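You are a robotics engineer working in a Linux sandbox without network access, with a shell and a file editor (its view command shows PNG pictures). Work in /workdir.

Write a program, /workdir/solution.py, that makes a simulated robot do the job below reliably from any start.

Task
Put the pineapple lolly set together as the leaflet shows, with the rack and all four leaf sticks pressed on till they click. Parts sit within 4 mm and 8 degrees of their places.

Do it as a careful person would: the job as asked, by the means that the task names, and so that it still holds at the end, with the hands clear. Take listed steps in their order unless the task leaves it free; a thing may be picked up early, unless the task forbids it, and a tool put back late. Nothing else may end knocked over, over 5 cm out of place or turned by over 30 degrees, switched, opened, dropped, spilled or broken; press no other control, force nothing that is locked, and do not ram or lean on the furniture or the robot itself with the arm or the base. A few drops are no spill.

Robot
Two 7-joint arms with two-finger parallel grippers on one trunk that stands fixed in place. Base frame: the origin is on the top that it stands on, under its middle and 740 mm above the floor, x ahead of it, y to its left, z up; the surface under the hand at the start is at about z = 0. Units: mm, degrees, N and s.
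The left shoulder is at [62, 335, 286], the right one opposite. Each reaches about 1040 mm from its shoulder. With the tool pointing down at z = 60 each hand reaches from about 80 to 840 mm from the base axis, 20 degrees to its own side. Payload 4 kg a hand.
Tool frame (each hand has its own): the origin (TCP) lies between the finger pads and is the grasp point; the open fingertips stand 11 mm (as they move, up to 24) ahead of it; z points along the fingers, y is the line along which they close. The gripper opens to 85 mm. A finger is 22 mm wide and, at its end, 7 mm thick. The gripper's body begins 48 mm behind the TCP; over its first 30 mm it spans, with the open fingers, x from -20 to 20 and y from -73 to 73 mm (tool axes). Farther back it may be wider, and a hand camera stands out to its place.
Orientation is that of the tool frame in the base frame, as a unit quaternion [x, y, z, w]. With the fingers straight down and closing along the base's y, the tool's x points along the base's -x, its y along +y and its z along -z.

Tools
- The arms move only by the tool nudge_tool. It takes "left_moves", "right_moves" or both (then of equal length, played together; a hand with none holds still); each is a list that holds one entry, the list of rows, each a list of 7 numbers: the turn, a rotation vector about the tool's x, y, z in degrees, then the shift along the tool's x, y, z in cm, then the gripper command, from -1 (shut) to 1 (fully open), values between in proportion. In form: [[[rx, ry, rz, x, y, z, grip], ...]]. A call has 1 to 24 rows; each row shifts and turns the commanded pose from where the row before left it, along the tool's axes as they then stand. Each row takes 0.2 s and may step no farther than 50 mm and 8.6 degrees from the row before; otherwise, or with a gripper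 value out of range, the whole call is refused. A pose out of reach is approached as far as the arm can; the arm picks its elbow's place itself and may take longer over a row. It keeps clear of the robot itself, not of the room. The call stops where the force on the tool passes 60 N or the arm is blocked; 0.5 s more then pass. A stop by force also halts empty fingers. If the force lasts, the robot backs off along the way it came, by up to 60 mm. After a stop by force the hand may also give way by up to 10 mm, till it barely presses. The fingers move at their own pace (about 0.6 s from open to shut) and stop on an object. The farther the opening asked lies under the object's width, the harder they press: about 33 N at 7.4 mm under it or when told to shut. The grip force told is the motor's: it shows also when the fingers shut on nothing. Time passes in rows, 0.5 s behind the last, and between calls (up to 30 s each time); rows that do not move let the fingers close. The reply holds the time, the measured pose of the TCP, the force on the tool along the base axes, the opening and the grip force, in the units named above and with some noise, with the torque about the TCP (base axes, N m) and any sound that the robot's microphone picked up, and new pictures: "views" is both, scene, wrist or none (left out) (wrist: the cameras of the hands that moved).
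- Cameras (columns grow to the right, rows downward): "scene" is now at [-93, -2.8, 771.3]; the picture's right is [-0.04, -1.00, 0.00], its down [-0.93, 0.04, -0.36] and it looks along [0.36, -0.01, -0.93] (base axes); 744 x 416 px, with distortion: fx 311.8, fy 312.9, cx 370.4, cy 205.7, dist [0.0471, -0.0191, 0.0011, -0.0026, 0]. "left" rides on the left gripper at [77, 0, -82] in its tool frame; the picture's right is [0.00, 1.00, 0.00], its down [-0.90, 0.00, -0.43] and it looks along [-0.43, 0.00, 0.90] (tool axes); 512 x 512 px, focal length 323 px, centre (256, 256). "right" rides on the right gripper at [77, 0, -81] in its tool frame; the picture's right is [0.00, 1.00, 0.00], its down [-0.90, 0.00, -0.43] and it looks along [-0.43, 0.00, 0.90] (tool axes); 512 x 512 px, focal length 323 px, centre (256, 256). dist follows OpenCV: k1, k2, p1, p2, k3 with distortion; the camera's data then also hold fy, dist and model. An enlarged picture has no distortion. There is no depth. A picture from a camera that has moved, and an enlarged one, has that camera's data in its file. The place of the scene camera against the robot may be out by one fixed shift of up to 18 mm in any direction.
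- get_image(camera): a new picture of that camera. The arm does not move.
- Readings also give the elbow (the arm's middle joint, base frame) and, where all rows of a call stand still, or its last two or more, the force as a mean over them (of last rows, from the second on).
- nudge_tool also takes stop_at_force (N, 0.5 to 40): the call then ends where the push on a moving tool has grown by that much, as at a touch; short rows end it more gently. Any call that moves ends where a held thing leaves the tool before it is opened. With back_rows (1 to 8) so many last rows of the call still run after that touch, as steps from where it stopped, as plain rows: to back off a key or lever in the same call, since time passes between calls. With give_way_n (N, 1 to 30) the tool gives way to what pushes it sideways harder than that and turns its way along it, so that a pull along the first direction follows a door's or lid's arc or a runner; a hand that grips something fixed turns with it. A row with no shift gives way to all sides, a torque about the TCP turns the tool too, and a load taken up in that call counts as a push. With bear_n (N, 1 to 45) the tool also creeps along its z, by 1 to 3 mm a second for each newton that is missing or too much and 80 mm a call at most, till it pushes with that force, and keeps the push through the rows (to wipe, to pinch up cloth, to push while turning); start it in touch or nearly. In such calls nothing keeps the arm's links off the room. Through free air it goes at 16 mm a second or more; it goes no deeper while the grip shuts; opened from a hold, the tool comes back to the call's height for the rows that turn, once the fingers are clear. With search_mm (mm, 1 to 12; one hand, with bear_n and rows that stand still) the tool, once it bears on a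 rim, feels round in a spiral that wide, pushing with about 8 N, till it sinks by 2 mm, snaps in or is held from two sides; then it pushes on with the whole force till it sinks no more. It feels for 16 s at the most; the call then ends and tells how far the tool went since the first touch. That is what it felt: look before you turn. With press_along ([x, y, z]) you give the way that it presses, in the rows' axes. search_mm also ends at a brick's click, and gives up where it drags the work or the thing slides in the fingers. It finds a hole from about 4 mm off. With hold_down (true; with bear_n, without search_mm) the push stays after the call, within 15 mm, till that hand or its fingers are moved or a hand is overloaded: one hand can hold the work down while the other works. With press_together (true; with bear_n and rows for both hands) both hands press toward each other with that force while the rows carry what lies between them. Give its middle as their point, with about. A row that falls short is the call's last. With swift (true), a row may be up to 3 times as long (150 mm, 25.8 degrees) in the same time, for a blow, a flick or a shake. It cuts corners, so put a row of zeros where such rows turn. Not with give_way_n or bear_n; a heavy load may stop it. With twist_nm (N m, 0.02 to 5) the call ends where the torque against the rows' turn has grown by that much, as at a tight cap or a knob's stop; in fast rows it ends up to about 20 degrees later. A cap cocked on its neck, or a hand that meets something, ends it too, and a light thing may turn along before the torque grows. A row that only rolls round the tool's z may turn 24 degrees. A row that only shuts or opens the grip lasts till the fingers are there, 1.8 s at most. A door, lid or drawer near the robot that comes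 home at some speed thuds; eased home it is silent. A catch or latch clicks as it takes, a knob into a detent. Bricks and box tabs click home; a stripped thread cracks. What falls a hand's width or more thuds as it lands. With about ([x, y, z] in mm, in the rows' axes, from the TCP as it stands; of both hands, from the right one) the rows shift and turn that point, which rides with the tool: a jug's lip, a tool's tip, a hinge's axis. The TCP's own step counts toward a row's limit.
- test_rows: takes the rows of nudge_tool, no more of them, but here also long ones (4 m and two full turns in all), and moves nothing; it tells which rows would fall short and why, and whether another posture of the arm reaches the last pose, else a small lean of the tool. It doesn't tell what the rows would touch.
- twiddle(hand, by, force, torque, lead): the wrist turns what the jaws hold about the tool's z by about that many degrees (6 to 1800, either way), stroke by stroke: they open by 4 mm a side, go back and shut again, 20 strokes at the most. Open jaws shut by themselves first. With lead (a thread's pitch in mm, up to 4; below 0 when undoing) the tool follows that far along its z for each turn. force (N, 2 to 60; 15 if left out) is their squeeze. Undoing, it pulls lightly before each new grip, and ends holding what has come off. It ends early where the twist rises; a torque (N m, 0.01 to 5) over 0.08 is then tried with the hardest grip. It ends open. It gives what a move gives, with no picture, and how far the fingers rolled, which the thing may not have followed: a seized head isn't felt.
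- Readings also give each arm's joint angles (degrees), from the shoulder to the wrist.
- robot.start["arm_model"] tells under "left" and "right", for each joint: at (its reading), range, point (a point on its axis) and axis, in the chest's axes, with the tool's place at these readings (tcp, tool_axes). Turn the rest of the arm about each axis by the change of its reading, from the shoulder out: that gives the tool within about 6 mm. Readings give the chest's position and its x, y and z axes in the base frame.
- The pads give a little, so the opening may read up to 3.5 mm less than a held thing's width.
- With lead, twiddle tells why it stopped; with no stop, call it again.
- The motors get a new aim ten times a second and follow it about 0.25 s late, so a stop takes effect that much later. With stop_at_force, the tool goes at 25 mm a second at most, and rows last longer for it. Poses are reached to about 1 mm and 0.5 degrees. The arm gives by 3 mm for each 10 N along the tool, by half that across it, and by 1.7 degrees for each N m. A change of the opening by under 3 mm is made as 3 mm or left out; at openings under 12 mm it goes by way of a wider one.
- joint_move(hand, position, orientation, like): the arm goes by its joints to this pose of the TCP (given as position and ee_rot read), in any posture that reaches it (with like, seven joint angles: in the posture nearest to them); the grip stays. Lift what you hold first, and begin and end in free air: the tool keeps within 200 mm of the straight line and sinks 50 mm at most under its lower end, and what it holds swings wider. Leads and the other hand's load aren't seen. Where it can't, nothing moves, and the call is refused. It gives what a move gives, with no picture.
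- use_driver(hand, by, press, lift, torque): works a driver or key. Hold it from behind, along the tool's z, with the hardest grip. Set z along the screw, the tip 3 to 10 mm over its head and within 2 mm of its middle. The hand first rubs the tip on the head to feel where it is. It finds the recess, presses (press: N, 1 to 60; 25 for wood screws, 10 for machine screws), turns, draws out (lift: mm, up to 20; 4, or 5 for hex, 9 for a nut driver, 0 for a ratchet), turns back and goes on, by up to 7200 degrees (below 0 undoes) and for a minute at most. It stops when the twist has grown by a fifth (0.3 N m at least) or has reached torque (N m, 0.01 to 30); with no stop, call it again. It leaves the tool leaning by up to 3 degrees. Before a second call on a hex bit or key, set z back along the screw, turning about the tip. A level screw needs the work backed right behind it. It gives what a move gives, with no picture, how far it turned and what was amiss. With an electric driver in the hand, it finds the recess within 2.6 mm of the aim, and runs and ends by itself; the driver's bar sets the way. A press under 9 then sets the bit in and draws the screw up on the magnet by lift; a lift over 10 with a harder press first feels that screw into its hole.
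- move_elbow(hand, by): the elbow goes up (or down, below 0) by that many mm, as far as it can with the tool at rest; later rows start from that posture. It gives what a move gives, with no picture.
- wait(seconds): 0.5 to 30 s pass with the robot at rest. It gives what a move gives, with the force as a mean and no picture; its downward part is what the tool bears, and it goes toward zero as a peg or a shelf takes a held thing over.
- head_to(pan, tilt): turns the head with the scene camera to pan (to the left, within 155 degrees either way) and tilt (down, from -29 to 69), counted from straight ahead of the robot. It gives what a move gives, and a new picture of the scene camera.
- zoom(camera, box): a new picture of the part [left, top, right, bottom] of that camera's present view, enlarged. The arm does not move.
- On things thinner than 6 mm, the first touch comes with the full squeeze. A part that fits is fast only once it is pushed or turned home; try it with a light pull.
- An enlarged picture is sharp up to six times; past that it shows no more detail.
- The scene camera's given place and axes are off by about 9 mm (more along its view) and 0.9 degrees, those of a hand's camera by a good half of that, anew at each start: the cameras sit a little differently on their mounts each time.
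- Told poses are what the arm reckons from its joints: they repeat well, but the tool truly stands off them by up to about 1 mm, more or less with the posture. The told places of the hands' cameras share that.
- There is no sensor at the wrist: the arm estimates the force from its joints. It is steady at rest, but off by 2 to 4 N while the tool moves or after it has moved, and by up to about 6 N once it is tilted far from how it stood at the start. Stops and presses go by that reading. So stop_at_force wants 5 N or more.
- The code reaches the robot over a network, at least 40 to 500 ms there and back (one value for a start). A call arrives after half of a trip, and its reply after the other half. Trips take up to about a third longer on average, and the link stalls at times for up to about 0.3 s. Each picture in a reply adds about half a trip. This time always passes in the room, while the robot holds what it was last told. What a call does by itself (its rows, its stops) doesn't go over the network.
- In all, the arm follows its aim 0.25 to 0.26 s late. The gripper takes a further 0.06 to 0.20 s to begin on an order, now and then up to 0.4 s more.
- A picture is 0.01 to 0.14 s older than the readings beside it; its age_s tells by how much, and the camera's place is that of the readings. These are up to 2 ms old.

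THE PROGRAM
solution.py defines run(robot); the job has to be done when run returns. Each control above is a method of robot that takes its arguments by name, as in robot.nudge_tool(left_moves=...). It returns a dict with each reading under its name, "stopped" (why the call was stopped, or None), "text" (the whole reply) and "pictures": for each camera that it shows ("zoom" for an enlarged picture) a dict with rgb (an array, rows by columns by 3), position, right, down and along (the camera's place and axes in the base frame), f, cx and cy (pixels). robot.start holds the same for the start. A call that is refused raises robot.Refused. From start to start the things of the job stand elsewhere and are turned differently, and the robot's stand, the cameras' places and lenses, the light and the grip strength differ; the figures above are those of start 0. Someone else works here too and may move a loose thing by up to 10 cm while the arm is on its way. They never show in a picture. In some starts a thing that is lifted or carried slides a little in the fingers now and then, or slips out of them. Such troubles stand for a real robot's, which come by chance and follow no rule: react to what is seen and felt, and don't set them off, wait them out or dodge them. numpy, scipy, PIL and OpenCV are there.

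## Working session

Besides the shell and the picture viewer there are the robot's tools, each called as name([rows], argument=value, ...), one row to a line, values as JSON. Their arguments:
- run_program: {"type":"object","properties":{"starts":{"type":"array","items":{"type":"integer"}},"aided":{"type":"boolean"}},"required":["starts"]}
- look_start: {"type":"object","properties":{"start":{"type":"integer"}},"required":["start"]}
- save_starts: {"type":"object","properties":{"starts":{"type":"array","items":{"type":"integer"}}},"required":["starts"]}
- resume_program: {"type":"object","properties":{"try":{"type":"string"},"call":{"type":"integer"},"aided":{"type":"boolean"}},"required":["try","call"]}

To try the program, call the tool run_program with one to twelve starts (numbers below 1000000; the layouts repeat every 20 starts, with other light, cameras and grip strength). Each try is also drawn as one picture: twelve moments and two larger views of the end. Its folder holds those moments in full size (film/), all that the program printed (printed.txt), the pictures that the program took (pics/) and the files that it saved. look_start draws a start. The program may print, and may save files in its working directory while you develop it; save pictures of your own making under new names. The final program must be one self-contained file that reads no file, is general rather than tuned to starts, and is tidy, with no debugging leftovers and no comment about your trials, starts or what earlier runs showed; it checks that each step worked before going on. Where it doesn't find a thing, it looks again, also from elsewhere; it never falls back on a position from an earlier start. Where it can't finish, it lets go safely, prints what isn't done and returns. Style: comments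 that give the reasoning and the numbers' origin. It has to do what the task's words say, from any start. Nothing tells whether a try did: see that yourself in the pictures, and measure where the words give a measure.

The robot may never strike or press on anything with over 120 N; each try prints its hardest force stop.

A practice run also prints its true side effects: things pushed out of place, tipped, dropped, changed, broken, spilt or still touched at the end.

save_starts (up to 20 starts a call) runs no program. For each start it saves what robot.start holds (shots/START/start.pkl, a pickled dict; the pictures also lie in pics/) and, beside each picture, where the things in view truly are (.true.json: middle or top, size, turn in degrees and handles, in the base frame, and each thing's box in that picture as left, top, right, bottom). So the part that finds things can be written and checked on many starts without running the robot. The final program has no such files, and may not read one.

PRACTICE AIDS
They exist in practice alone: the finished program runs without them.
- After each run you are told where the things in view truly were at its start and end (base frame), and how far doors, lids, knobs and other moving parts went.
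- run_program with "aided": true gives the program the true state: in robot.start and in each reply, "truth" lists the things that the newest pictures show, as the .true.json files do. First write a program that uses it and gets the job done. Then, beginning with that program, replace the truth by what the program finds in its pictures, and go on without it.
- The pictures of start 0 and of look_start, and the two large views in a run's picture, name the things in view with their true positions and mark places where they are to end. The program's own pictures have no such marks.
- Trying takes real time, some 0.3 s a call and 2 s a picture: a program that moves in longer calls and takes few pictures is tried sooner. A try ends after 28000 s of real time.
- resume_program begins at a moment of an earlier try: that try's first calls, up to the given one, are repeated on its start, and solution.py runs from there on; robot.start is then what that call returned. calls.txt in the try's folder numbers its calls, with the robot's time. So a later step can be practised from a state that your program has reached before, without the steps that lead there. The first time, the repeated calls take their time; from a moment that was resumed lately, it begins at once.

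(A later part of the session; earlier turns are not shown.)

```bash
cd /workdir && sed -n 330,680p solution.py
```

```text
        pose = stepped(guess, step)
        edges = [find_edges(picture, kind, pose, reach, whole) for picture in pictures]
        if sum(len(each[0]) for each in edges) < 15:
            return pose, 0.0
        scale = np.concatenate([p.pixel_size(carry(pose, e[0])) for p, e in zip(pictures, edges)])

        def errors(trial):
            return scale * np.concatenate([misfit(p, stepped(guess, trial), e) for p, e in zip(pictures, edges)])

        error = errors(step)
        slopes = np.column_stack([(errors(step + 0.01 * axis) - error) / 0.01 for axis in np.eye(6)])
        stiffness = np.diag((0.5 / np.asarray(slack, float)) ** 2)
        change = np.zeros(6)
        for cut in reach * np.array([1.5, 1.0, 0.7, 0.6, 0.6]):
            weights = np.clip(1 - ((error + slopes @ change) / cut) ** 2, 0, 1) ** 2
            weighted = slopes.T * weights
            change = -np.linalg.solve(weighted @ slopes + stiffness, weighted @ error + stiffness @ step)
        step = step + change
        # Soft silhouettes are found less exactly than the edges of flat faces.
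        support = (abs(errors(step)) < np.maximum(0.8 if whole else 0.4, 0.7 * scale)).sum() / sum(each[3] for each in edges)
    return stepped(guess, step), support


STANDING = (10, 10, 2, 0.01, 0.01, 0.01)  # the slack of a round part that stands upright at a known height
RACK_FLAT = (10, 10, 2, 0.01, 0.01, 10)


def fit_held(picture, kind, expected, tool):
    """The pose of a part in the fingers, and its support.

    Its weight may draw it out along its axis; to move it sideways or swivel it takes a knock. One view hardly tells a
    swivel from a change of distance, so such a pose has to fit clearly better to be believed.
    """
    level = frame(axes=turn(Z, yaw_of(inverse(expected) @ tool)))  # y along the jaws, whatever the part's own turn
    trials = [((0, 0, 0), True), *[((0, 0, -slide), True) for slide in (5, 10, 15, 20)], ((0, 0, 0), False)]
    trials += [((swivel, sideways, -slide), False) for swivel in (0, -10, 10, -22, 22) for sideways in (-5, 5) for slide in (0, 9)]
    best = -1.0, 0.0, expected
    for (swivel, sideways, slide), straight in trials:
        guess = stepped(expected @ level, [sideways, 0, slide, 0, swivel, 0]) @ inverse(level)
        slack = (1.5, 1.5, 3, 0.3, 0.3, 3) if straight else (4, 4, 5, 5, 5, 5) if kind == 'rack' else (4, 1.5, 5, 1, 5, 0.01)
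        pose, support = fit([picture], kind, guess, slack, (4, 2.5, 1.5, 1) if straight else (6, 4, 2.5, 1.5, 1), whole=True)
        moved = inverse(expected) @ pose
        score = support - 0.03 * min(tilt_of(moved), 7) - 0.01 * np.linalg.norm(moved[:2, 3]) - 0.003 * abs(moved[2, 3])
        if score > best[0]:
            best = score, support, pose
        if best[1] > 0.7:
            break
    return best[2], best[1]


def round_places(picture, kind, near, reach, height, step=1.5):
    """Places within `reach` of `near` where a part's circle shows at that height, the clearest first."""
    radius = {'stand': STAND_RADIUS, 'rack': RACK_RADIUS, 'mould': (RIM_RADIUS + BORE_RADIUS) / 2, 'stick': CAP_RADIUS}[kind]
    border = int((radius + 8) / step) + 1
    low = np.asarray(near[:2]) - reach - border * step
    view = lambda image: picture.plan_view(image, low, 2 * np.asarray(near[:2]) - low, height, step)
    level, mask = view(picture.level[kind]), view(picture.mask.get(kind, picture.level[kind]))
    count = len(level) - 2 * border

    def around(image, offset):
        row, column = border + np.round(offset[:2] / step).astype(int)
        return image[row:row + count, column:column + count]

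    votes = np.zeros((count, count), np.float32)
    for out in spokes(32):
        if kind == 'stand':  # white against the grey table
            votes += around(level, (radius - 4) * out) > 1.15 * around(level, (radius + 4) * out)
        elif kind == 'mould':  # a rim that is brighter than the bore, and mostly than what lies outside
            rim = np.where(around(mask, radius * out) > 0.5, around(level, radius * out), np.nan)
            votes += 0.6 * (rim > 1.15 * around(level, (radius - 4) * out))
            votes += 0.4 * (rim > 1.3 * around(level, (radius + 4) * out))
        else:
            votes += (around(mask, (radius - 3.5) * out) > 0.5) & (around(mask, (radius + 3.5) * out) < 0.5)
    votes = cv2.GaussianBlur(votes / 32, (0, 0), 1.5 / step)
    peaks = np.argwhere((votes > 0.35) & (votes == cv2.dilate(votes, np.ones((15, 15)))))
    return [low + (border + peak) * step for peak in sorted(peaks, key=lambda peak: -votes[tuple(peak)])[:6]]


def rack_yaw(picture, pose):
    """The turn, within a quarter, that puts the most of the rack's colour between its holes and the least in them."""
    band = np.vstack([radius * spokes(180)[None] for radius in (36, 46, 56)])
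    seen = np.nan_to_num(sample(picture.mask['rack'], picture.project(carry(pose, band))), nan=0.4).mean(0)
    return np.degrees(np.angle((seen * np.exp(4j * np.radians(np.arange(0, 360, 2)))).sum())) / 4


def find_standing(picture, kind, near, reach, height):
    """The poses of the upright parts of one kind within `reach` of a place, the nearest first."""
    found = []
    for place in [near, *round_places(picture, kind, near, reach, height)]:
        if kind == 'rack':
            pose, support = fit([picture], kind, upright(place, height, rack_yaw(picture, upright(place, height))), RACK_FLAT)
        else:
            pose, support = fit([picture], kind, upright(place, height), STANDING)
        if support > 0.4 and abs(pose[2, 3] - height) < 7:
            found.append(pose)
    return sorted(found, key=lambda pose: np.linalg.norm(pose[:2, 3] - near[:2]))


def peg_edges(picture, pose, eye):
    """The visible edges of the square peg as pairs of pixels, and their lengths. `eye` decides what is visible."""
    corners = np.array([[1, 1, 0], [-1, 1, 0], [-1, -1, 0], [1, -1, 0.0]])
    top = PEG_TOP_HALF * corners + (PEG_TOP - FOOT_TOP) * Z
    neck, root = (PEG_HALF * corners + (height - FOOT_TOP) * Z for height in (PEG_TOP - PEG_CHAMFER, SHOULDER_TOP))
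    facing = [(eye - root[i]) @ (corners[i] + corners[i - 1]) > 0 for i in range(4)]
    edges = [pair for i in range(4) for pair in ((top[i], top[i - 1]), (neck[i], neck[i - 1]), (top[i], neck[i]))]
    edges += [(root[i], root[i - 1]) for i in range(4) if facing[i]]
    edges += [(root[i], neck[i]) for i in range(4) if facing[i] or facing[(i + 1) % 4]]
    return picture.project(carry(pose, edges))


def points_along(ends, shares):
    return ends[:, :1] + np.asarray(shares)[None, :, None] * (ends[:, 1:] - ends[:, :1])


def find_peg(picture, place):
    """The stand's pose from an enlarged picture of its peg, and the share of the peg's edges that bear it out.

    The peg is white on white, so its edges are faint and of either sign: the slope across each is averaged along it.
    A search through all turns, with the slopes capped so that no hard shadow outvotes the rest, precedes the fit.
    """
    size = picture.pixel_size(np.append(place[:2], PEG_TOP))
    bright = np.log(picture.level['stand'] + 5)
    slopes = [cv2.Sobel(cv2.GaussianBlur(bright, (0, 0), 0.2 / size), cv2.CV_32F, *order) / (8 * size)
              for order in ((1, 0), (0, 1))]
    shifts = np.dstack(np.meshgrid(*[np.arange(-2.0, 2.1, 0.2) / size] * 2)).reshape(-1, 1, 2)
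    trials = []
    for yaw in np.arange(0, 90, 2.0):
        pose = upright(place, FOOT_TOP, yaw)
        ends = peg_edges(picture, pose, carry(inverse(pose), picture.eye))
        run, along = ends[:, 1] - ends[:, 0], points_along(ends, np.linspace(0.08, 0.92, 12)).reshape(1, -1, 2)
        dx, dy = (np.nan_to_num(sample(slope, along + shifts)).reshape(len(shifts), -1, 12) for slope in slopes)
        strength = np.tanh(abs(np.median(dx * unit(run)[:, 1:] - dy * unit(run)[:, :1], axis=2)) / 0.08)
        scores = strength @ np.minimum(np.linalg.norm(run, axis=1) * size, 10)
        top = picture.project(np.append(place[:2], PEG_TOP)) + shifts[scores.argmax(), 0]
        trials.append((scores.max(), *picture.at_height(top, PEG_TOP)[:2], yaw))
    found = np.array(max(trials)[1:])
    eye = carry(inverse(upright(found, FOOT_TOP, found[2])), picture.eye)
    edges_at = lambda values: peg_edges(picture, upright(values, FOOT_TOP, values[2]), eye)
    for reach in (0.7, 0.5, 0.3):
        ends = edges_at(found)
        across = np.repeat(unit(ends[:, 1] - ends[:, 0])[:, ::-1] * [1, -1], 2, axis=0)  # each edge in two halves
        halves = points_along(ends, np.linspace(0.12, 0.88, 32)).reshape(-1, 16, 2)
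        offsets = np.arange(-reach / size - 3, reach / size + 3, 0.25)
        pixels = halves[:, :, None] + offsets[:, None] * across[:, None, None]
        profile = sample(bright, pixels.reshape(-1, len(offsets), 2)).reshape(-1, 16, len(offsets)).mean(1)
        steep = np.nan_to_num(abs(gaussian_filter1d(profile, 4, order=1, mode='nearest'))) * (abs(offsets) < reach / size)
        seen = halves.mean(1) + offsets[steep.argmax(1), None] * across
        weights = np.minimum(steep.max(1) / 0.0025, 1)  # full from a slope of 1 % a pixel
        errors = lambda values: size * ((points_along(edges_at(values), (0.304, 0.696)).reshape(-1, 2) - seen) * across).sum(1)
        found = least_squares(lambda values: weights * errors(values), found, loss='cauchy', f_scale=0.08).x
    return upright(found, FOOT_TOP, found[2]), (weights * (abs(errors(found)) < 0.12)).mean()


def fit_mount(views, rack):
    """The wrist camera's mounting error that makes several views of the resting rack agree, and what is left over."""

    def errors(unknown):
        pose = stepped(rack, unknown[6:])
        return np.concatenate([misfit(picture, pose, edges, stepped(picture.told, unknown[:6]))
                               for picture, edges in views])

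    # The mount is out by some 5 mm (more along the view) and half a degree; the rack lies level at a known height.
    slack = np.array([5, 5, 8, 0.5, 0.5, 0.5, 50, 50, 0.5, 0.1, 0.1, 10])
    result = least_squares(lambda unknown: np.append(errors(unknown) / 5, unknown / slack / 5), np.zeros(12),
                           loss='soft_l1', f_scale=0.2)
    return result.x[:6], stepped(rack, result.x[6:]), np.percentile(abs(errors(result.x)), 80)


def find_leaflet(picture):
    """The leaflet's frame: the middle of its foot, which is the one long edge between dark table and bright paper."""
    low, step, best = np.array([300.0, -500.0]), 3.0, (0.0, None)
    view = np.nan_to_num(picture.plan_view(picture.level['stand'], low, (640, 560), 0.0, step))
    rise = np.clip(np.log(np.roll(view, -2, 0) + 5) - np.log(np.roll(view, 2, 0) + 5), -0.25, 0.25)[:-2]
    for yaw in range(-8, 9):
        line = np.zeros((31, int(2 * LEAFLET_HALF / step) + 1), np.float32)
        columns = np.arange(line.shape[1])
        line[np.round(15 - (columns - columns.mean()) * np.tan(np.radians(yaw))).astype(int), columns] = 1
        score = cv2.filter2D(rise, -1, line, borderType=cv2.BORDER_CONSTANT)[2:]
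        peak = np.unravel_index(score.argmax(), score.shape)
        if score[peak] > best[0]:
            best = score[peak], upright(low + (np.array(peak) + [2, 0]) * step, 0.0, yaw)
    return best[1]


def colour_patches(picture, kind, known):
    """The pixels of each patch of a part's colour on the table, leaving out those that the `known` shapes cover."""
    mask = cv2.morphologyEx(picture.mask[kind].astype(np.uint8), cv2.MORPH_CLOSE, np.ones((3, 3)))
    mask = cv2.morphologyEx(mask * ~picture.covered(known), cv2.MORPH_OPEN, np.ones((3, 3)))
    count, labels, stats, middles = cv2.connectedComponentsWithStats(mask)
    patches = []
    for label in range(1, count):
        place = picture.at_height(middles[label], 30.0)
        area = stats[label, cv2.CC_STAT_AREA] * picture.pixel_size(place) ** 2
        # The smallest view of a part, a stick from the side, has about 1300 mm2. The table ends 650 to either side.
        if area > 400 and -50 < place[0] < 680 and abs(place[1]) < 680:
            patches.append(np.argwhere(labels == label)[:, ::-1])
    return patches


def crossing(eyes, rays):
    """The point nearest to several lines of sight, and the most that one of them misses it by."""
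    across = [np.eye(3) - np.outer(ray, ray) for ray in rays]
    point = np.linalg.solve(sum(across) + 1e-6 * np.eye(3), sum(matrix @ eye for matrix, eye in zip(across, eyes)))
    return point, max(np.linalg.norm(matrix @ (point - eye)) for matrix, eye in zip(across, eyes))


def find_fallen(pictures, kind, near, known):
    """The pose of the part nearest to a place, however it lies, and how well it covers its patches (0 to 1).

    The pictures are from different sides. The lines of sight to the part's colour cross near its middle; from there
    its model is turned every way until it covers the same pixels. What the `known` shapes cover does not count.
    """
    views = [(picture, patches, picture.free & ~picture.covered(known)) for picture in pictures
             if (patches := colour_patches(picture, kind, known))]
    if len(views) < 2:
        return None, 0.0
    eyes, options = [view[0].eye for view in views], []
    for patches in itertools.product(*[view[1] for view in views]):
        point, miss = crossing(eyes, [view[0].ray(patch.mean(0)) for view, patch in zip(views, patches)])
        options.append((4 * miss + np.linalg.norm(point[:2] - near[:2]) + 4 * abs(point[2] - point[2].clip(0, 130)), point, patches))
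    _, middle, patches = min(options, key=lambda option: option[0])
    seen = [np.zeros(view[2].shape, np.uint8) for view in views]
    for image, patch in zip(seen, patches):  # a rack's holes and a mould's dark bore are filled in
        if kind == 'stick':
            image[patch[:, 1], patch[:, 0]] = 1
        else:
            cv2.fillConvexPoly(image, cv2.convexHull(patch.astype(np.int32)), 1)
    shapes = part_shapes(kind, np.eye(4))

    def pose_at(values):
        axis = unit(values[3:])
        return framed(values[:3] - HALF_WAY[kind] * axis, axis, np.cross(Z, axis) + 0.01 * Y)

    def mismatch(values):
        pose, both, either = pose_at(values), 0, 1
        for (picture, _, free), image in zip(views, seen):
            model = picture.covered([carry(pose, shape) for shape in shapes])
            both += np.count_nonzero(model & image.view(bool) & free)
            either += np.count_nonzero((model | image.view(bool)) & free)
        return 1 - both / either

    rises = (90, 70) if kind == 'rack' else (90, 60, 20, 0, -20, -90)
    starts = [np.append(middle, 50 * turn(Z, yaw) @ turn(Y, -rise) @ X)  # an axis of length 50 makes the six alike in scale
              for rise in rises for yaw in range(0, 360, 20 if abs(rise) < 90 else 360)]
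    starts.sort(key=mismatch)
    # A part's two ends look much alike, so the best start that points the other way is followed up too.
    starts = starts[:2] + [start for start in starts if start[3:] @ starts[0][3:] < 0][:1]
    results = [minimize(mismatch, start, method='Nelder-Mead',
                        options={'initial_simplex': start + np.vstack([np.zeros(6), 7 * np.eye(6)]), 'maxfev': 260})
               for start in starts]
    best = min(results, key=lambda result: result.fun)
    pose, pictures = pose_at(best.x), [view[0] for view in views]
    if kind == 'rack':
        pose = stepped(pose, [0, 0, 0, 0, 0, rack_yaw(pictures[0], pose)])
    exact, support = fit(pictures, kind, pose, (3, 3, 3, 4, 4, 8 if kind == 'rack' else 0.01), (4, 2.5, 1.5, 1), whole=True)
    return exact if support > 0.35 else pose, 1 - best.fun


# ---------------------------------------------------------------- the arms

def fingertip(opening):
    """How far the tips stand ahead of the TCP: 11 when open and 24 when shut, on an arc."""
    return 24 - 13 * (opening / 85) ** 2.4


def hand_pieces(opening):
    """Points throughout each of the fingers, their links, the gripper, the wrist and the camera (tool frame)."""
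    half, pieces = opening / 2, []
    for box in [(-11, 11, half, half + 8, -20, fingertip(opening)), (-11, 11, half + 5, half + 14, -20, 0),
                (-18, 18, half + 3, half + 30, -48, -22), (-20, 20, 0, max(half + 31, 63), -78, -48),
                (-42, 42, 0, 42, -330, -80), (50, 95, 0, 47, -110, -72)]:
        axes = [np.linspace(low, high, int(np.ceil((high - low) / 14)) + 1) for low, high in np.reshape(box, (3, 2))]
        points = np.stack(np.meshgrid(*axes), -1).reshape(-1, 3)
        pieces += [points, points * [1, -1, 1]]
    return pieces


def hand_shape(opening):
    return np.vstack(hand_pieces(opening))


class Chain:
    """One arm's kinematics. The two arms mirror each other, and read alike in mirrored postures."""

    def __init__(self, start, side):
        model, chest = start['arm_model'][side], frame(start['chest position'], np.array(start['chest axes']).T)
        self.sign = 1 if side == 'left' else -1
        self.at, self.limits = np.array(model['at']), np.array(model['range'])
        self.points, self.axes = carry(chest, model['point']), unit(np.array(model['axis']) @ chest[:3, :3].T)
        self.tool = chest @ frame(model['tcp'], Rotation.from_matrix(np.array(model['tool_axes']).T).as_matrix())
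        self.shoulder = self.points[1]

    def forward(self, joints):
        """The tool's pose, and how it changes with each joint (turns weighed as over a lever of 200 mm)."""
        turns = Rotation.from_rotvec(self.axes * (joints - self.at)[:, None], degrees=True).as_matrix()
        moved, points, axes = np.eye(4), [], []
        for matrix, point, axis in zip(turns, self.points, self.axes):
            points.append(carry(moved, point))
            axes.append(moved[:3, :3] @ axis)
            moved = moved @ frame(point - matrix @ point, matrix)
        pose, axes = moved @ self.tool, np.array(axes)
        return pose, np.radians(np.vstack([np.cross(axes, pose[:3, 3] - points).T, 200 * axes.T]))

    def heading(self, point):
        return bearing(np.asarray(point[:2]) - self.shoulder[:2])

    def solve(self, pose, swivel):
        """The joints for a pose with the elbow up and the third joint at `swivel` (below 0: elbow outward)."""
        heading = self.heading(pose[:3, 3] - WRIST_TO_TCP * pose[:3, 2])
        joints = np.array([-self.sign * heading, 25, swivel, 110, 0, 50, 180 - self.sign * (yaw_of(pose) - heading) % 360])
        free = [0, 1, 3, 4, 5, 6]
        for _ in range(25):
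            reached, slopes = self.forward(joints)
            error = np.append(pose[:3, 3] - reached[:3, 3], 200 * np.radians(turn_of(pose[:3, :3] @ reached[:3, :3].T)))
            if np.linalg.norm(error) < 0.5:
                return wrapped(joints)
            slopes = slopes[:, free]
            change = np.linalg.solve(slopes.T @ slopes + 0.01 * np.eye(6), slopes.T @ error)
            joints[free] += change * min(1, 20 / abs(change).max())
        return None

    def posture(self, pose):
        """Joints for the pose with room to spare, the elbow as upright as may be (a wall is near); or None.

        The last joint ends just where the camera faces the shoulder, and swinging the elbow out eases it.
        """
        # With the elbow at its ends the wrist is 243 and 735 from the shoulder.
        if not 252 < np.linalg.norm(pose[:3, 3] - WRIST_TO_TCP * pose[:3, 2] - self.shoulder) < 700:
            return None
        spare = np.array([10, 10, 10, 2.5, 15, 8, 14])
        for swivel in (-5, -15, -25, -35):
            joints = self.solve(pose, swivel)
            if (joints is not None and joints[5] > 8
                    and (abs(joints - self.limits.mean(1)) < np.ptp(self.limits, axis=1) / 2 - spare).all()):
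                return joints
        return None

    def route(self, start, goal, depth=2):
        """Postures to pass through, so that the tool keeps near its straight line while the joints run evenly."""
        middle = (start + goal) / 2
        wanted = (self.forward(start)[0][:3, 3] + self.forward(goal)[0][:3, 3]) / 2
        off = wanted - self.forward(middle)[0][:3, 3]
        if depth == 0 or (abs(off[2]) < 22 and np.linalg.norm(off) < 60):
            return [goal]
        for _ in range(4):
            reached, slopes = self.forward(middle)
            middle = middle + np.linalg.pinv(slopes[:5]) @ np.append(wanted - reached[:3, 3], [0, 0])
            middle = middle.clip(self.limits[:, 0] + 3, self.limits[:, 1] - 3)
        return self.route(start, middle, depth - 1) + self.route(middle, goal, depth - 1)
```

```bash
cd /workdir && sed -n 680,1090p solution.py
```

```text
class Hand:
    """One arm with its gripper and camera."""

    def __init__(self, robot, side):
        self.robot, self.side = robot, side
        self.chain = Chain(robot.start, side)
        self.reply = robot.start
        self.aim = self.pose  # rows count from the commanded pose, which the measured one misses by half a millimetre
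        self.opening = self.width
        self.mount = None
        self.parked = False
        # What it holds, that part's pose in the tool frame, the reading of the jaws on it, and where it came from.
        self.kind = self.held = self.held_width = self.source = None

    @property
    def pose(self):
        return frame(self.reply[self.side + '_position'], Rotation.from_quat(self.reply[self.side + '_ee_rot']).as_matrix())

    @property
    def width(self):
        return self.reply[self.side + '_width']

    @property
    def joints(self):
        return np.array(self.reply[self.side + '_joint angles'])

    def look(self, at=None, span=None):
        """A picture; enlarged to `span` mm around the point `at` if that is given."""
        mount = np.zeros(6) if self.mount is None else self.mount
        fingers = [carry(self.pose, piece) for piece in hand_pieces(self.width)[:6]]
        picture = Picture(self.robot.get_image(camera=self.side)['pictures'][self.side], mount, fingers)
        return picture if at is None else self.closer(picture, at, span)

    def closer(self, picture, at, span):
        half = int(np.clip(span / 2 / picture.pixel_size(at), 43, 250))  # 43: six times, past which nothing is gained
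        left, top = (int(value) for value in np.clip(picture.project(at) - half, 0, picture.size - 2 * half))
        reply = self.robot.zoom(camera=self.side, box=[left, top, left + 2 * half, top + 2 * half])
        return Picture(reply['pictures']['zoom'], self.mount)

    def play(self, rows, **options):
        grip = float(np.clip(self.opening / 42.5 - 1, -1, 1))
        self.parked = False
        try:
            self.reply = self.robot.nudge_tool(**{self.side + '_moves': [[[*map(float, row), grip] for row in rows]]}, **options)
        except self.robot.Refused as refusal:
            raise Trouble(f'the {self.side} arm refused a move: {refusal}') from None

    def heard_click(self):
        return any(line.startswith('heard') and ('snap' in line or 'click' in line) for line in self.reply['text'].splitlines())

    def feel(self):
        """Bear down and feel round for the way in. Returns whether it clicked."""
        self.play([np.zeros(6)] * 2, bear_n=10, search_mm=4, press_along=(-Z @ self.pose[:3, :3]).tolist())
        self.aim = self.pose
        return self.heard_click()

    def advance(self, goal, step=30.0, force=None):
        """Go straight toward a pose, by `step` mm a row. Returns why it stopped short (or None) and if it clicked."""
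        clicked = False
        while True:
            start = self.aim
            way, spin = goal[:3, 3] - start[:3, 3], turn_of(start[:3, :3].T @ goal[:3, :3])
            count = max(1, int(np.ceil(max(np.linalg.norm(way) / step, np.linalg.norm(spin) / 8))))
            now = min(count, 24)
            rows = [[*spin / count, *(start[:3, :3] @ turn(spin, i / count)).T @ way / count / 10] for i in range(now)]
            self.play(rows, **({'stop_at_force': force} if force else {}))
            clicked |= self.heard_click()
            self.aim = frame(start[:3, 3] + way * now / count, start[:3, :3] @ turn(spin, now / count))
            if self.reply['stopped']:
                self.aim = self.pose
            if self.reply['stopped'] or now == count:
                return self.reply['stopped'], clicked

    def move(self, goal, step=30.0, within=3.0, force=None):
        """Go to a pose through free air, and make sure of being there."""
        for _ in range(3):
            stopped, _ = self.advance(goal, step, force)
            if stopped:
                raise Trouble(f'the {self.side} arm was {stopped}')
            distance, angle = apart(self.pose, goal)
            if distance < within and angle < 2:
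                return
            self.play([np.zeros(6)])  # the arm may still have been on its way
            self.aim = self.pose
        raise Trouble(f'the {self.side} arm fell short by {distance:.0f} mm')

    def rise(self, height=TRAVEL_HEIGHT, step=30.0):
        if self.pose[2, 3] < height - 3:
            self.move(shifted(self.aim, (height - self.aim[2, 3]) * Z), step, within=6)

    def swing(self, goal):
        """Go by the joints to a pose high above the table, which also puts the elbow where it was planned."""
        joints = self.chain.posture(goal)
        if joints is None:
            raise Trouble(f'the {self.side} arm has no posture for {goal[:3, 3].round()}')
        for like in self.chain.route(self.joints, joints):
            pose = goal if like is joints else self.chain.forward(like)[0]
            self.parked = False
            try:
                self.reply = self.robot.joint_move(hand=self.side, position=pose[:3, 3].tolist(), like=like.tolist(),
                                                   orientation=Rotation.from_matrix(pose[:3, :3]).as_quat().tolist())
            except self.robot.Refused as refusal:
                raise Trouble(f'the {self.side} arm refused a move: {refusal}') from None
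            self.aim = self.pose if self.reply['stopped'] else pose
            if self.reply['stopped']:
                raise Trouble(f'the {self.side} arm was {self.reply["stopped"]}')

    def travel(self, goal):
        """Go straight to a pose above the table; or by the joints and a little higher, where one has far to turn."""
        joints = self.chain.posture(goal)
        if joints is not None and abs(joints - self.joints).max() > 120:
            self.rise(goal[2, 3] + 25)
            self.swing(shifted(goal, 25 * Z))
        self.move(goal)

    def grip(self, opening):
        self.opening = opening
        self.play([np.zeros(6)])

    def holds(self):
        return self.kind is not None and abs(self.width - self.held_width) < 5

    def holds_from_side(self):
        return abs(self.held[2, 2]) < 0.6  # more than 53 degrees between the tool's axis and the part's

    def check_hold(self):
        if not self.holds():
            raise Trouble(f'the {self.kind} has left the fingers')

    def close_on(self, kind, part, pose, width):
        """Go gently to the pose and shut the jaws on a part that is `width` wide there."""
        stopped, _ = self.advance(pose, 5, force=7)
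        if stopped and apart(self.pose, pose)[0] > 3.5:
            raise Trouble(f'the fingers met something on their way to the {kind}')
        self.grip(0)
        if abs(self.width - width) > 4.5:
            raise Trouble(f'the {kind} is not in the fingers (they read {self.width:.0f} mm)')
        self.kind, self.held, self.held_width, self.source = kind, inverse(self.pose) @ part, self.width, part[:2, 3]

    def let_go(self):
        self.kind = None
        self.grip(min(max(self.width, 20) + 13, 85))


# ---------------------------------------------------------------- the job

OPEN = {'rack': 50.0, 'mould': 60.0, 'stick': 48.0}  # the jaws as they come down round a part
# Leans of the tool against a part's axis, the best first. Near the shoulders only a leaning tool reaches; a stick is
# taken with the camera leant out, so that it sees the stem past the cap.
LEANS = {'rack': (0, 10, 20, 28), 'mould': (0, 15, 25, 33, 40, -15, -25), 'stick': (-20, -28, -12, 0, 10, 20, 28)}
HOVER = {'rack': PEG_TOP - SHOULDER_TOP + 9, 'mould': MOULD_LENGTH + 9, 'stick': STEM_LENGTH + 7}  # over its seat, still clear
# A part that lies is taken from the side, well below its rim or cap, which stays free for the other hand:
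# heights along its axis, and its width there.
SIDE_GRASP = {'mould': ((-42, -50), 42.0), 'stick': ((-28, -36), 7.4)}
COMES_AFTER = {'mould': None, 'stick': 'mould'}  # what a hole has before it gets that part
ROOMS = (10, 3, -2)  # round the hand, as wished for in turn; its shape is drawn some 3 too large, so the last still fits
GUARD = 10  # a stop by force for moves close to things, well over the 4 N that the force reading wanders by


def grasp(kind, part, lean):
    """The tool's pose that takes a part from its top: jaws along the part's y axis, leaning about it."""
    tip = fingertip(GRIP_WIDTH[kind]) * np.cos(np.radians(lean)) + 11 * abs(np.sin(np.radians(lean)))
    # The tips stop 2 short of the rack's disc or the cap's dome, and 20 below a mould's rim, which is 11 over the rack.
    height = tip + {'rack': 2.0, 'mould': -20.0, 'stick': CAP_DOME + 1.5}[kind]
    return part @ frame(height * Z, pointing_down(0, lean))


def before_grasp(kind, part, lean, gap=12.0):
    """The grasp drawn back along the part's axis, until the fingertips are about `gap` short of its top."""
    pose = grasp(kind, part, lean)
    return shifted(pose, (ABOVE[kind] + 20 + gap - (inverse(part) @ pose)[2, 3]) * part[:3, 2])


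def above(pose):
    return shifted(pose, max(80, TALLEST + 40 - pose[2, 3]) * Z)


def side_grasp(kind, part, height, lean, roll, flip):
    """The tool's pose that takes a lying part from above, leant along it and rolled round it.

    The tips go 7 past its axis; less under a roll, which brings one of them nearer to the table.
    """
    axis = part[:3, 2]
    across = turn(axis, roll) @ unit(np.cross(Z, axis))
    along = turn(across, lean) @ np.cross(across, axis)
    past = 7 - abs(roll) / 8
    return framed(carry(part, height * Z) + (past - fingertip(SIDE_GRASP[kind][1])) * along, along, flip * across)


def view_pose(point, axes, distance, row=0.0):
    """The tool's pose with these axes that has `point` at that distance from the camera, `row` degrees above its axis."""
    pitch = np.radians(CAMERA_PITCH - row)
    return frame(point - axes @ (CAMERA + distance * np.array([-np.sin(pitch), 0, np.cos(pitch)])), axes)


class Job:
    def __init__(self, robot):
        self.robot = robot
        self.hands = [Hand(robot, 'left'), Hand(robot, 'right')]
        self.stand = self.leaflet = None
        self.peg_seen = False
        self.head_shift = np.zeros(3)  # what the head camera's places need to agree with the wrist camera's
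        self.loose = {'rack': [], 'mould': [], 'stick': []}
        self.holders = []
        self.rack_on = False
        self.slots = [None] * 4  # what each hole has got last: None, 'mould' or 'stick'
        self.order = range(4)  # in which the holes are filled
        self.troubles = 0  # since a part last went into its place

    # ---- room to move

    def slot_place(self, slot):
        return carry(self.stand, HOLES[slot])[:2]

    def from_stand(self, place):
        return np.linalg.norm(place[:2] - self.stand[:2, 3])

    def obstacles(self, but=None):
        """Everything on the table as upright cylinders (x, y, radius, top), except the parts at `but`."""
        things = [(*self.stand[:2, 3], STAND_RADIUS, SEATED['rack'] if self.rack_on else FOOT_TOP)]
        things += [(*place, HOLDER_RADIUS, HOLDER_TOP) for place in self.holders]
        parts = [(kind, place, WAITING[kind]) for kind, places in self.loose.items() for place in places]
        parts += [(kind, self.slot_place(slot), SEATED[kind]) for slot, kind in enumerate(self.slots) if kind]
        parts.append(('hub', self.stand[:2, 3], PEG_TOP))
        for kind, place, height in parts:
            if but is None or np.linalg.norm(place - but[:2]) > 15:
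                shapes = {'rack': [(RACK_RADIUS, 0), (HUB_RADIUS, HUB_HEIGHT)], 'mould': [(RIM_RADIUS, 0)],
                          'stick': [(CAP_RADIUS, CAP_DOME), (CROWN_RADIUS, CROWN_HEIGHT)], 'hub': [(HUB_RADIUS, 0)]}[kind]
                things += [(*place, radius, height + top) for radius, top in shapes]
        # The robot's own mast and the columns that carry its shoulders.
        things += [(0, 0, 60, 900)] + [(*hand.chain.points[0, :2], 50, 330) for hand in self.hands]
        return np.array(things)

    def clearance(self, points, but=None):
        """The least distance of these points from the things, the leaflet, the wall behind it and the wall on the right."""
        things = self.obstacles(but)
        beside = np.linalg.norm(points[:, None, :2] - things[:, :2], axis=2) - things[:, 2]
        gap = np.maximum(beside, points[:, 2:] - things[:, 3]).min()
        local = carry(inverse(self.leaflet), points)
        sheet = np.maximum(local @ unit(np.array([-LEAFLET_TOP, 0, LEAFLET_DEPTH])) - 10, abs(local[:, 1]) - LEAFLET_HALF - 15)
        return min(gap, sheet.min(), LEAFLET_DEPTH - 15 - local[:, 0].max(), points[:, 1].min() - RIGHT_WALL)

    def yaws(self, hand, place, offsets=(45, 60, 30, 75, 90, 18, *range(105, 345, 15), 5)):
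        """Tool yaws at a place, as offsets from the arm's own heading; unless given, the easiest for the wrist first."""
        return [hand.chain.heading(place) + hand.chain.sign * offset for offset in offsets]

    def hands_for(self, place):
        """The empty hands that may work at a place, the one on that side first.

        Within 220 of a shoulder there is no room for the other arm. Once a camera is calibrated, a hand without that
        is left out.
        """
        ready = [hand for hand in self.hands if hand.mount is not None] or self.hands
        free = [hand for hand in ready if not hand.kind and np.linalg.norm(place[:2] - self.other(hand).chain.shoulder[:2]) > 220]
        return sorted(free, key=lambda hand: -hand.chain.sign * (place[1] - self.stand[1, 3]))

    def other(self, hand):
        return self.hands[1 - self.hands.index(hand)]

    def park(self, hand):
        """Out of the other hand's way and the head's view. The right hand stays near its shoulder's line: a wall is close."""
        if hand.parked:
            return
        middle = 0.0 if self.stand is None else self.stand[1, 3]
        side = max(middle + 390, 400) if hand.side == 'left' else np.clip(middle - 380, -400, -325)
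        hand.rise()
        hand.swing(frame([360, side, PARK_HEIGHT], pointing_down(self.yaws(hand, [360, side])[0])))
        hand.parked = True

    def park_both(self):
        for hand in sorted(self.hands, key=lambda hand: hand.pose[2, 3]):
            self.park(hand)

    # ---- finding things

    def known_shapes(self, kind, margin):
        """What has a part's colour without being a loose part: the leaflet's drawings, and parts seated or held."""
        sheet = [[share * LEAFLET_DEPTH, side * (LEAFLET_HALF + 15), share * LEAFLET_TOP]
                 for share in np.linspace(0.01, 1, 12) for side in np.linspace(-1, 1, 13)]
        poses = [hand.pose @ hand.held for hand in self.hands if hand.kind == kind]
        if kind == 'rack':
            poses += [upright(self.stand[:2, 3], SEATED[kind])] * self.rack_on
        else:
            poses += [upright(self.slot_place(slot), SEATED[kind]) for slot, last in enumerate(self.slots) if last in (kind, 'stick')]
        return [carry(self.leaflet, sheet)] + [shape for pose in poses for shape in part_shapes(kind, pose, margin)]

    def places_in(self, picture, kind, height, margin):
        patches = colour_patches(picture, kind, self.known_shapes(kind, margin))
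        return [picture.at_height(patch.mean(0), height)[:2] for patch in patches]

    def survey(self):
        """With the arms aside, find the stand, the leaflet and the loose parts with the head camera."""
        self.park_both()
        pan, tilt = ((8, 63), (8, 63), (-6, 58), (22, 58))[self.troubles % 4]
        wide = Picture(self.robot.head_to(pan=pan, tilt=tilt)['pictures']['scene'])
        middle = wide.project(TABLE_MIDDLE)
        half = wide.size * 0.29  # some 1200 by 650 of the table, which is nearly all of it
        box = [int(value) for value in (*(middle - half).clip(0), *np.minimum(middle + half, wide.size))]
        picture = Picture(self.robot.zoom(camera='scene', box=box)['pictures']['zoom'])
        picture.pose = shifted(picture.pose, self.head_shift)
        self.leaflet = find_leaflet(picture)
        kind = 'rack' if self.rack_on else 'stand'
        near, reach = (self.stand[:2, 3], 130) if self.peg_seen else (TABLE_MIDDLE, 330)
        places = round_places(picture, kind, near, reach, SEATED.get(kind, FOOT_TOP), step=2.5)
        if places and (self.stand is None or self.from_stand(places[0]) > 20):
            self.stand = upright(places[0], FOOT_TOP, 0 if self.stand is None else yaw_of(self.stand))
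        if self.stand is None or self.leaflet is None:
            raise Trouble('the stand and the leaflet are not both in sight')
        for kind, height in (('rack', WAITING['rack']), ('mould', WAITING['mould'] - 30), ('stick', WAITING['stick'] + 8)):
            # The head camera is too far off to tell parts on the set from those seated in it.
            self.loose[kind] = [place for place in self.places_in(picture, kind, height, 18)
                                if not self.rack_on or self.from_stand(place) > STAND_RADIUS + 5]
        self.holders = self.holders or list(self.loose['stick'])

    def go_to_see(self, hand, point, distance, row=12.0, lean=0.0, offset=45.0):
        """Bring the camera over a point, with the hand above everything on the table. Returns whether it could."""
        for extra in (0, 40, 80):
            for yaw in self.yaws(hand, point, offset + np.array([0, 20, -20, 40])):
                pose = view_pose(point, pointing_down(yaw, lean), distance + extra, row)
                pose[2, 3] = max(pose[2, 3], TALLEST + 40)
                if self.clearance(carry(pose, hand_shape(85))) > 15 and hand.chain.posture(pose) is not None:
                    self.park(self.other(hand))
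                    hand.rise(min(pose[2, 3], TRAVEL_HEIGHT))
                    hand.swing(pose)
                    return True
        return False

    def viewer(self, point, *view, **options):
        """The first hand that gets its camera over a point, or None."""
        return next((hand for hand in self.hands_for(point) if self.go_to_see(hand, point, *view, **options)), None)

    def look_round(self, point):
        """Wrist pictures of a point from two or three sides."""
        for hand in self.hands_for(point):
            hand.grip(85)
            pictures = [hand.look() for offset in (25, 90, 155) if self.go_to_see(hand, point, 225, 3, offset=offset)]
            if len(pictures) > 1:
                return pictures
        raise Trouble(f'no hand can look round {point[:2].round()}')

    def search(self, kind):
        """Go over the table with the wrist cameras for a part that is hidden from the head."""
        middle = self.stand[1, 3]
        for x, y in ((400, 0), (150, 0), (400, -220), (170, -220), (300, -430), (400, 220), (170, 220), (300, 430)):
            hand = self.viewer(np.array([x, max(middle + y, RIGHT_WALL + 110), 25.0]), 290, 8)
            if hand and (places := self.places_in(hand.look(), kind, 25.0, 8)):
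                self.loose[kind] = places
                return
        raise Trouble(f'no loose {kind} is to be found')

    def calibrate(self, hand, place, height):
        """Find how the wrist camera sits on its mount, from views of the rack with the hand turned, raised and leant."""
        views, rack = [], None
        for offset, distance, row, lean in ((35, 240, 8, 0), (35, 310, 8, 0), (100, 250, 12, 0), (165, 260, 8, 0), (45, 250, 12, 22)):
            if not self.go_to_see(hand, np.append(place, height), distance, row, lean, offset):
                continue
            picture = hand.look()
            places = round_places(picture, 'rack', place, 50 if views else 130, height)
            if not places:
                raise Trouble('the rack is not where it was seen')
            yaw = rack_yaw(picture, upright(places[0], height))
            if views:
                yaw = yaw_of(rack) + wrapped(yaw - yaw_of(rack), 90)
            pose, support = fit([picture], 'rack', upright(places[0], height, yaw), (10, 10, 15, 2, 2, 10), reaches=(8, 6, 4, 2, 1))
            if support > 0.4:
                views.append((picture, find_edges(picture, 'rack', pose, 1.0, False)))
                rack = upright(pose[:2, 3], height, yaw_of(pose))
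                place = rack[:2, 3]
        if len(views) < 4:
            raise Trouble('too few clear views of the rack')
        mount, rack, left_over = fit_mount(views, rack)
        if left_over > 1.2:  # pixels
            raise Trouble('the rack did not keep still between the views')
        hand.mount = mount
        return rack

    def see_stand(self, hand, picture, reach):
        """Bring the bare stand's pose up to date: the foot tells where it is, and the peg how it is turned."""
        for place in [self.stand[:2, 3], *round_places(picture, 'stand', self.stand[:2, 3], reach, FOOT_TOP)]:
            foot, support = fit([picture], 'stand', upright(place, FOOT_TOP), STANDING)
            if support < 0.3:
                continue
            pose, support = find_peg(hand.closer(picture, np.append(foot[:2, 3], 57), 50), foot[:2, 3])
            if support > 0.55:
                self.stand, self.peg_seen = pose, True
                return
        raise Trouble('the stand and its peg are not to be made out')

    def see_set(self, pictures):
        """Bring the stand's pose up to date from the rack on it. Returns the rack as it was measured."""
        pose, support = fit(pictures, 'rack', shifted(self.stand, (SEATED['rack'] - FOOT_TOP) * Z), RACK_FLAT)
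        if support < 0.5 or self.from_stand(pose[:2, 3]) > 4:
            found = find_standing(pictures[0], 'rack', self.stand[:2, 3], 110, SEATED['rack'])
            if not found and support < 0.2:
                raise Trouble('the set is not where it was')
            pose = found[0] if found else pose
        self.stand = upright(pose[:2, 3], FOOT_TOP, yaw_of(self.stand) + wrapped(yaw_of(pose) - yaw_of(self.stand), 90))
        return pose

    def inspect(self):
        """Look the set over from several sides. Whatever is on it without sitting right counts as loose from then on."""
        pictures = self.look_round(np.append(self.stand[:2, 3], SEATED['mould']))
        rack = self.see_set(pictures)
        for slot, kind in enumerate(self.slots):
            if kind is None:
                continue
            seat = upright(self.slot_place(slot), SEATED[kind] + rack[2, 3] - SEATED['rack'])
            top = carry(seat, 19.5 * spokes(40))  # on the rim or the cap; a stick that lies there may hide a rim
            filled = np.nanmean([sample(np.maximum(picture.mask[kind], picture.mask['stick']), picture.project(top)[None])
                                 for picture in pictures])
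```

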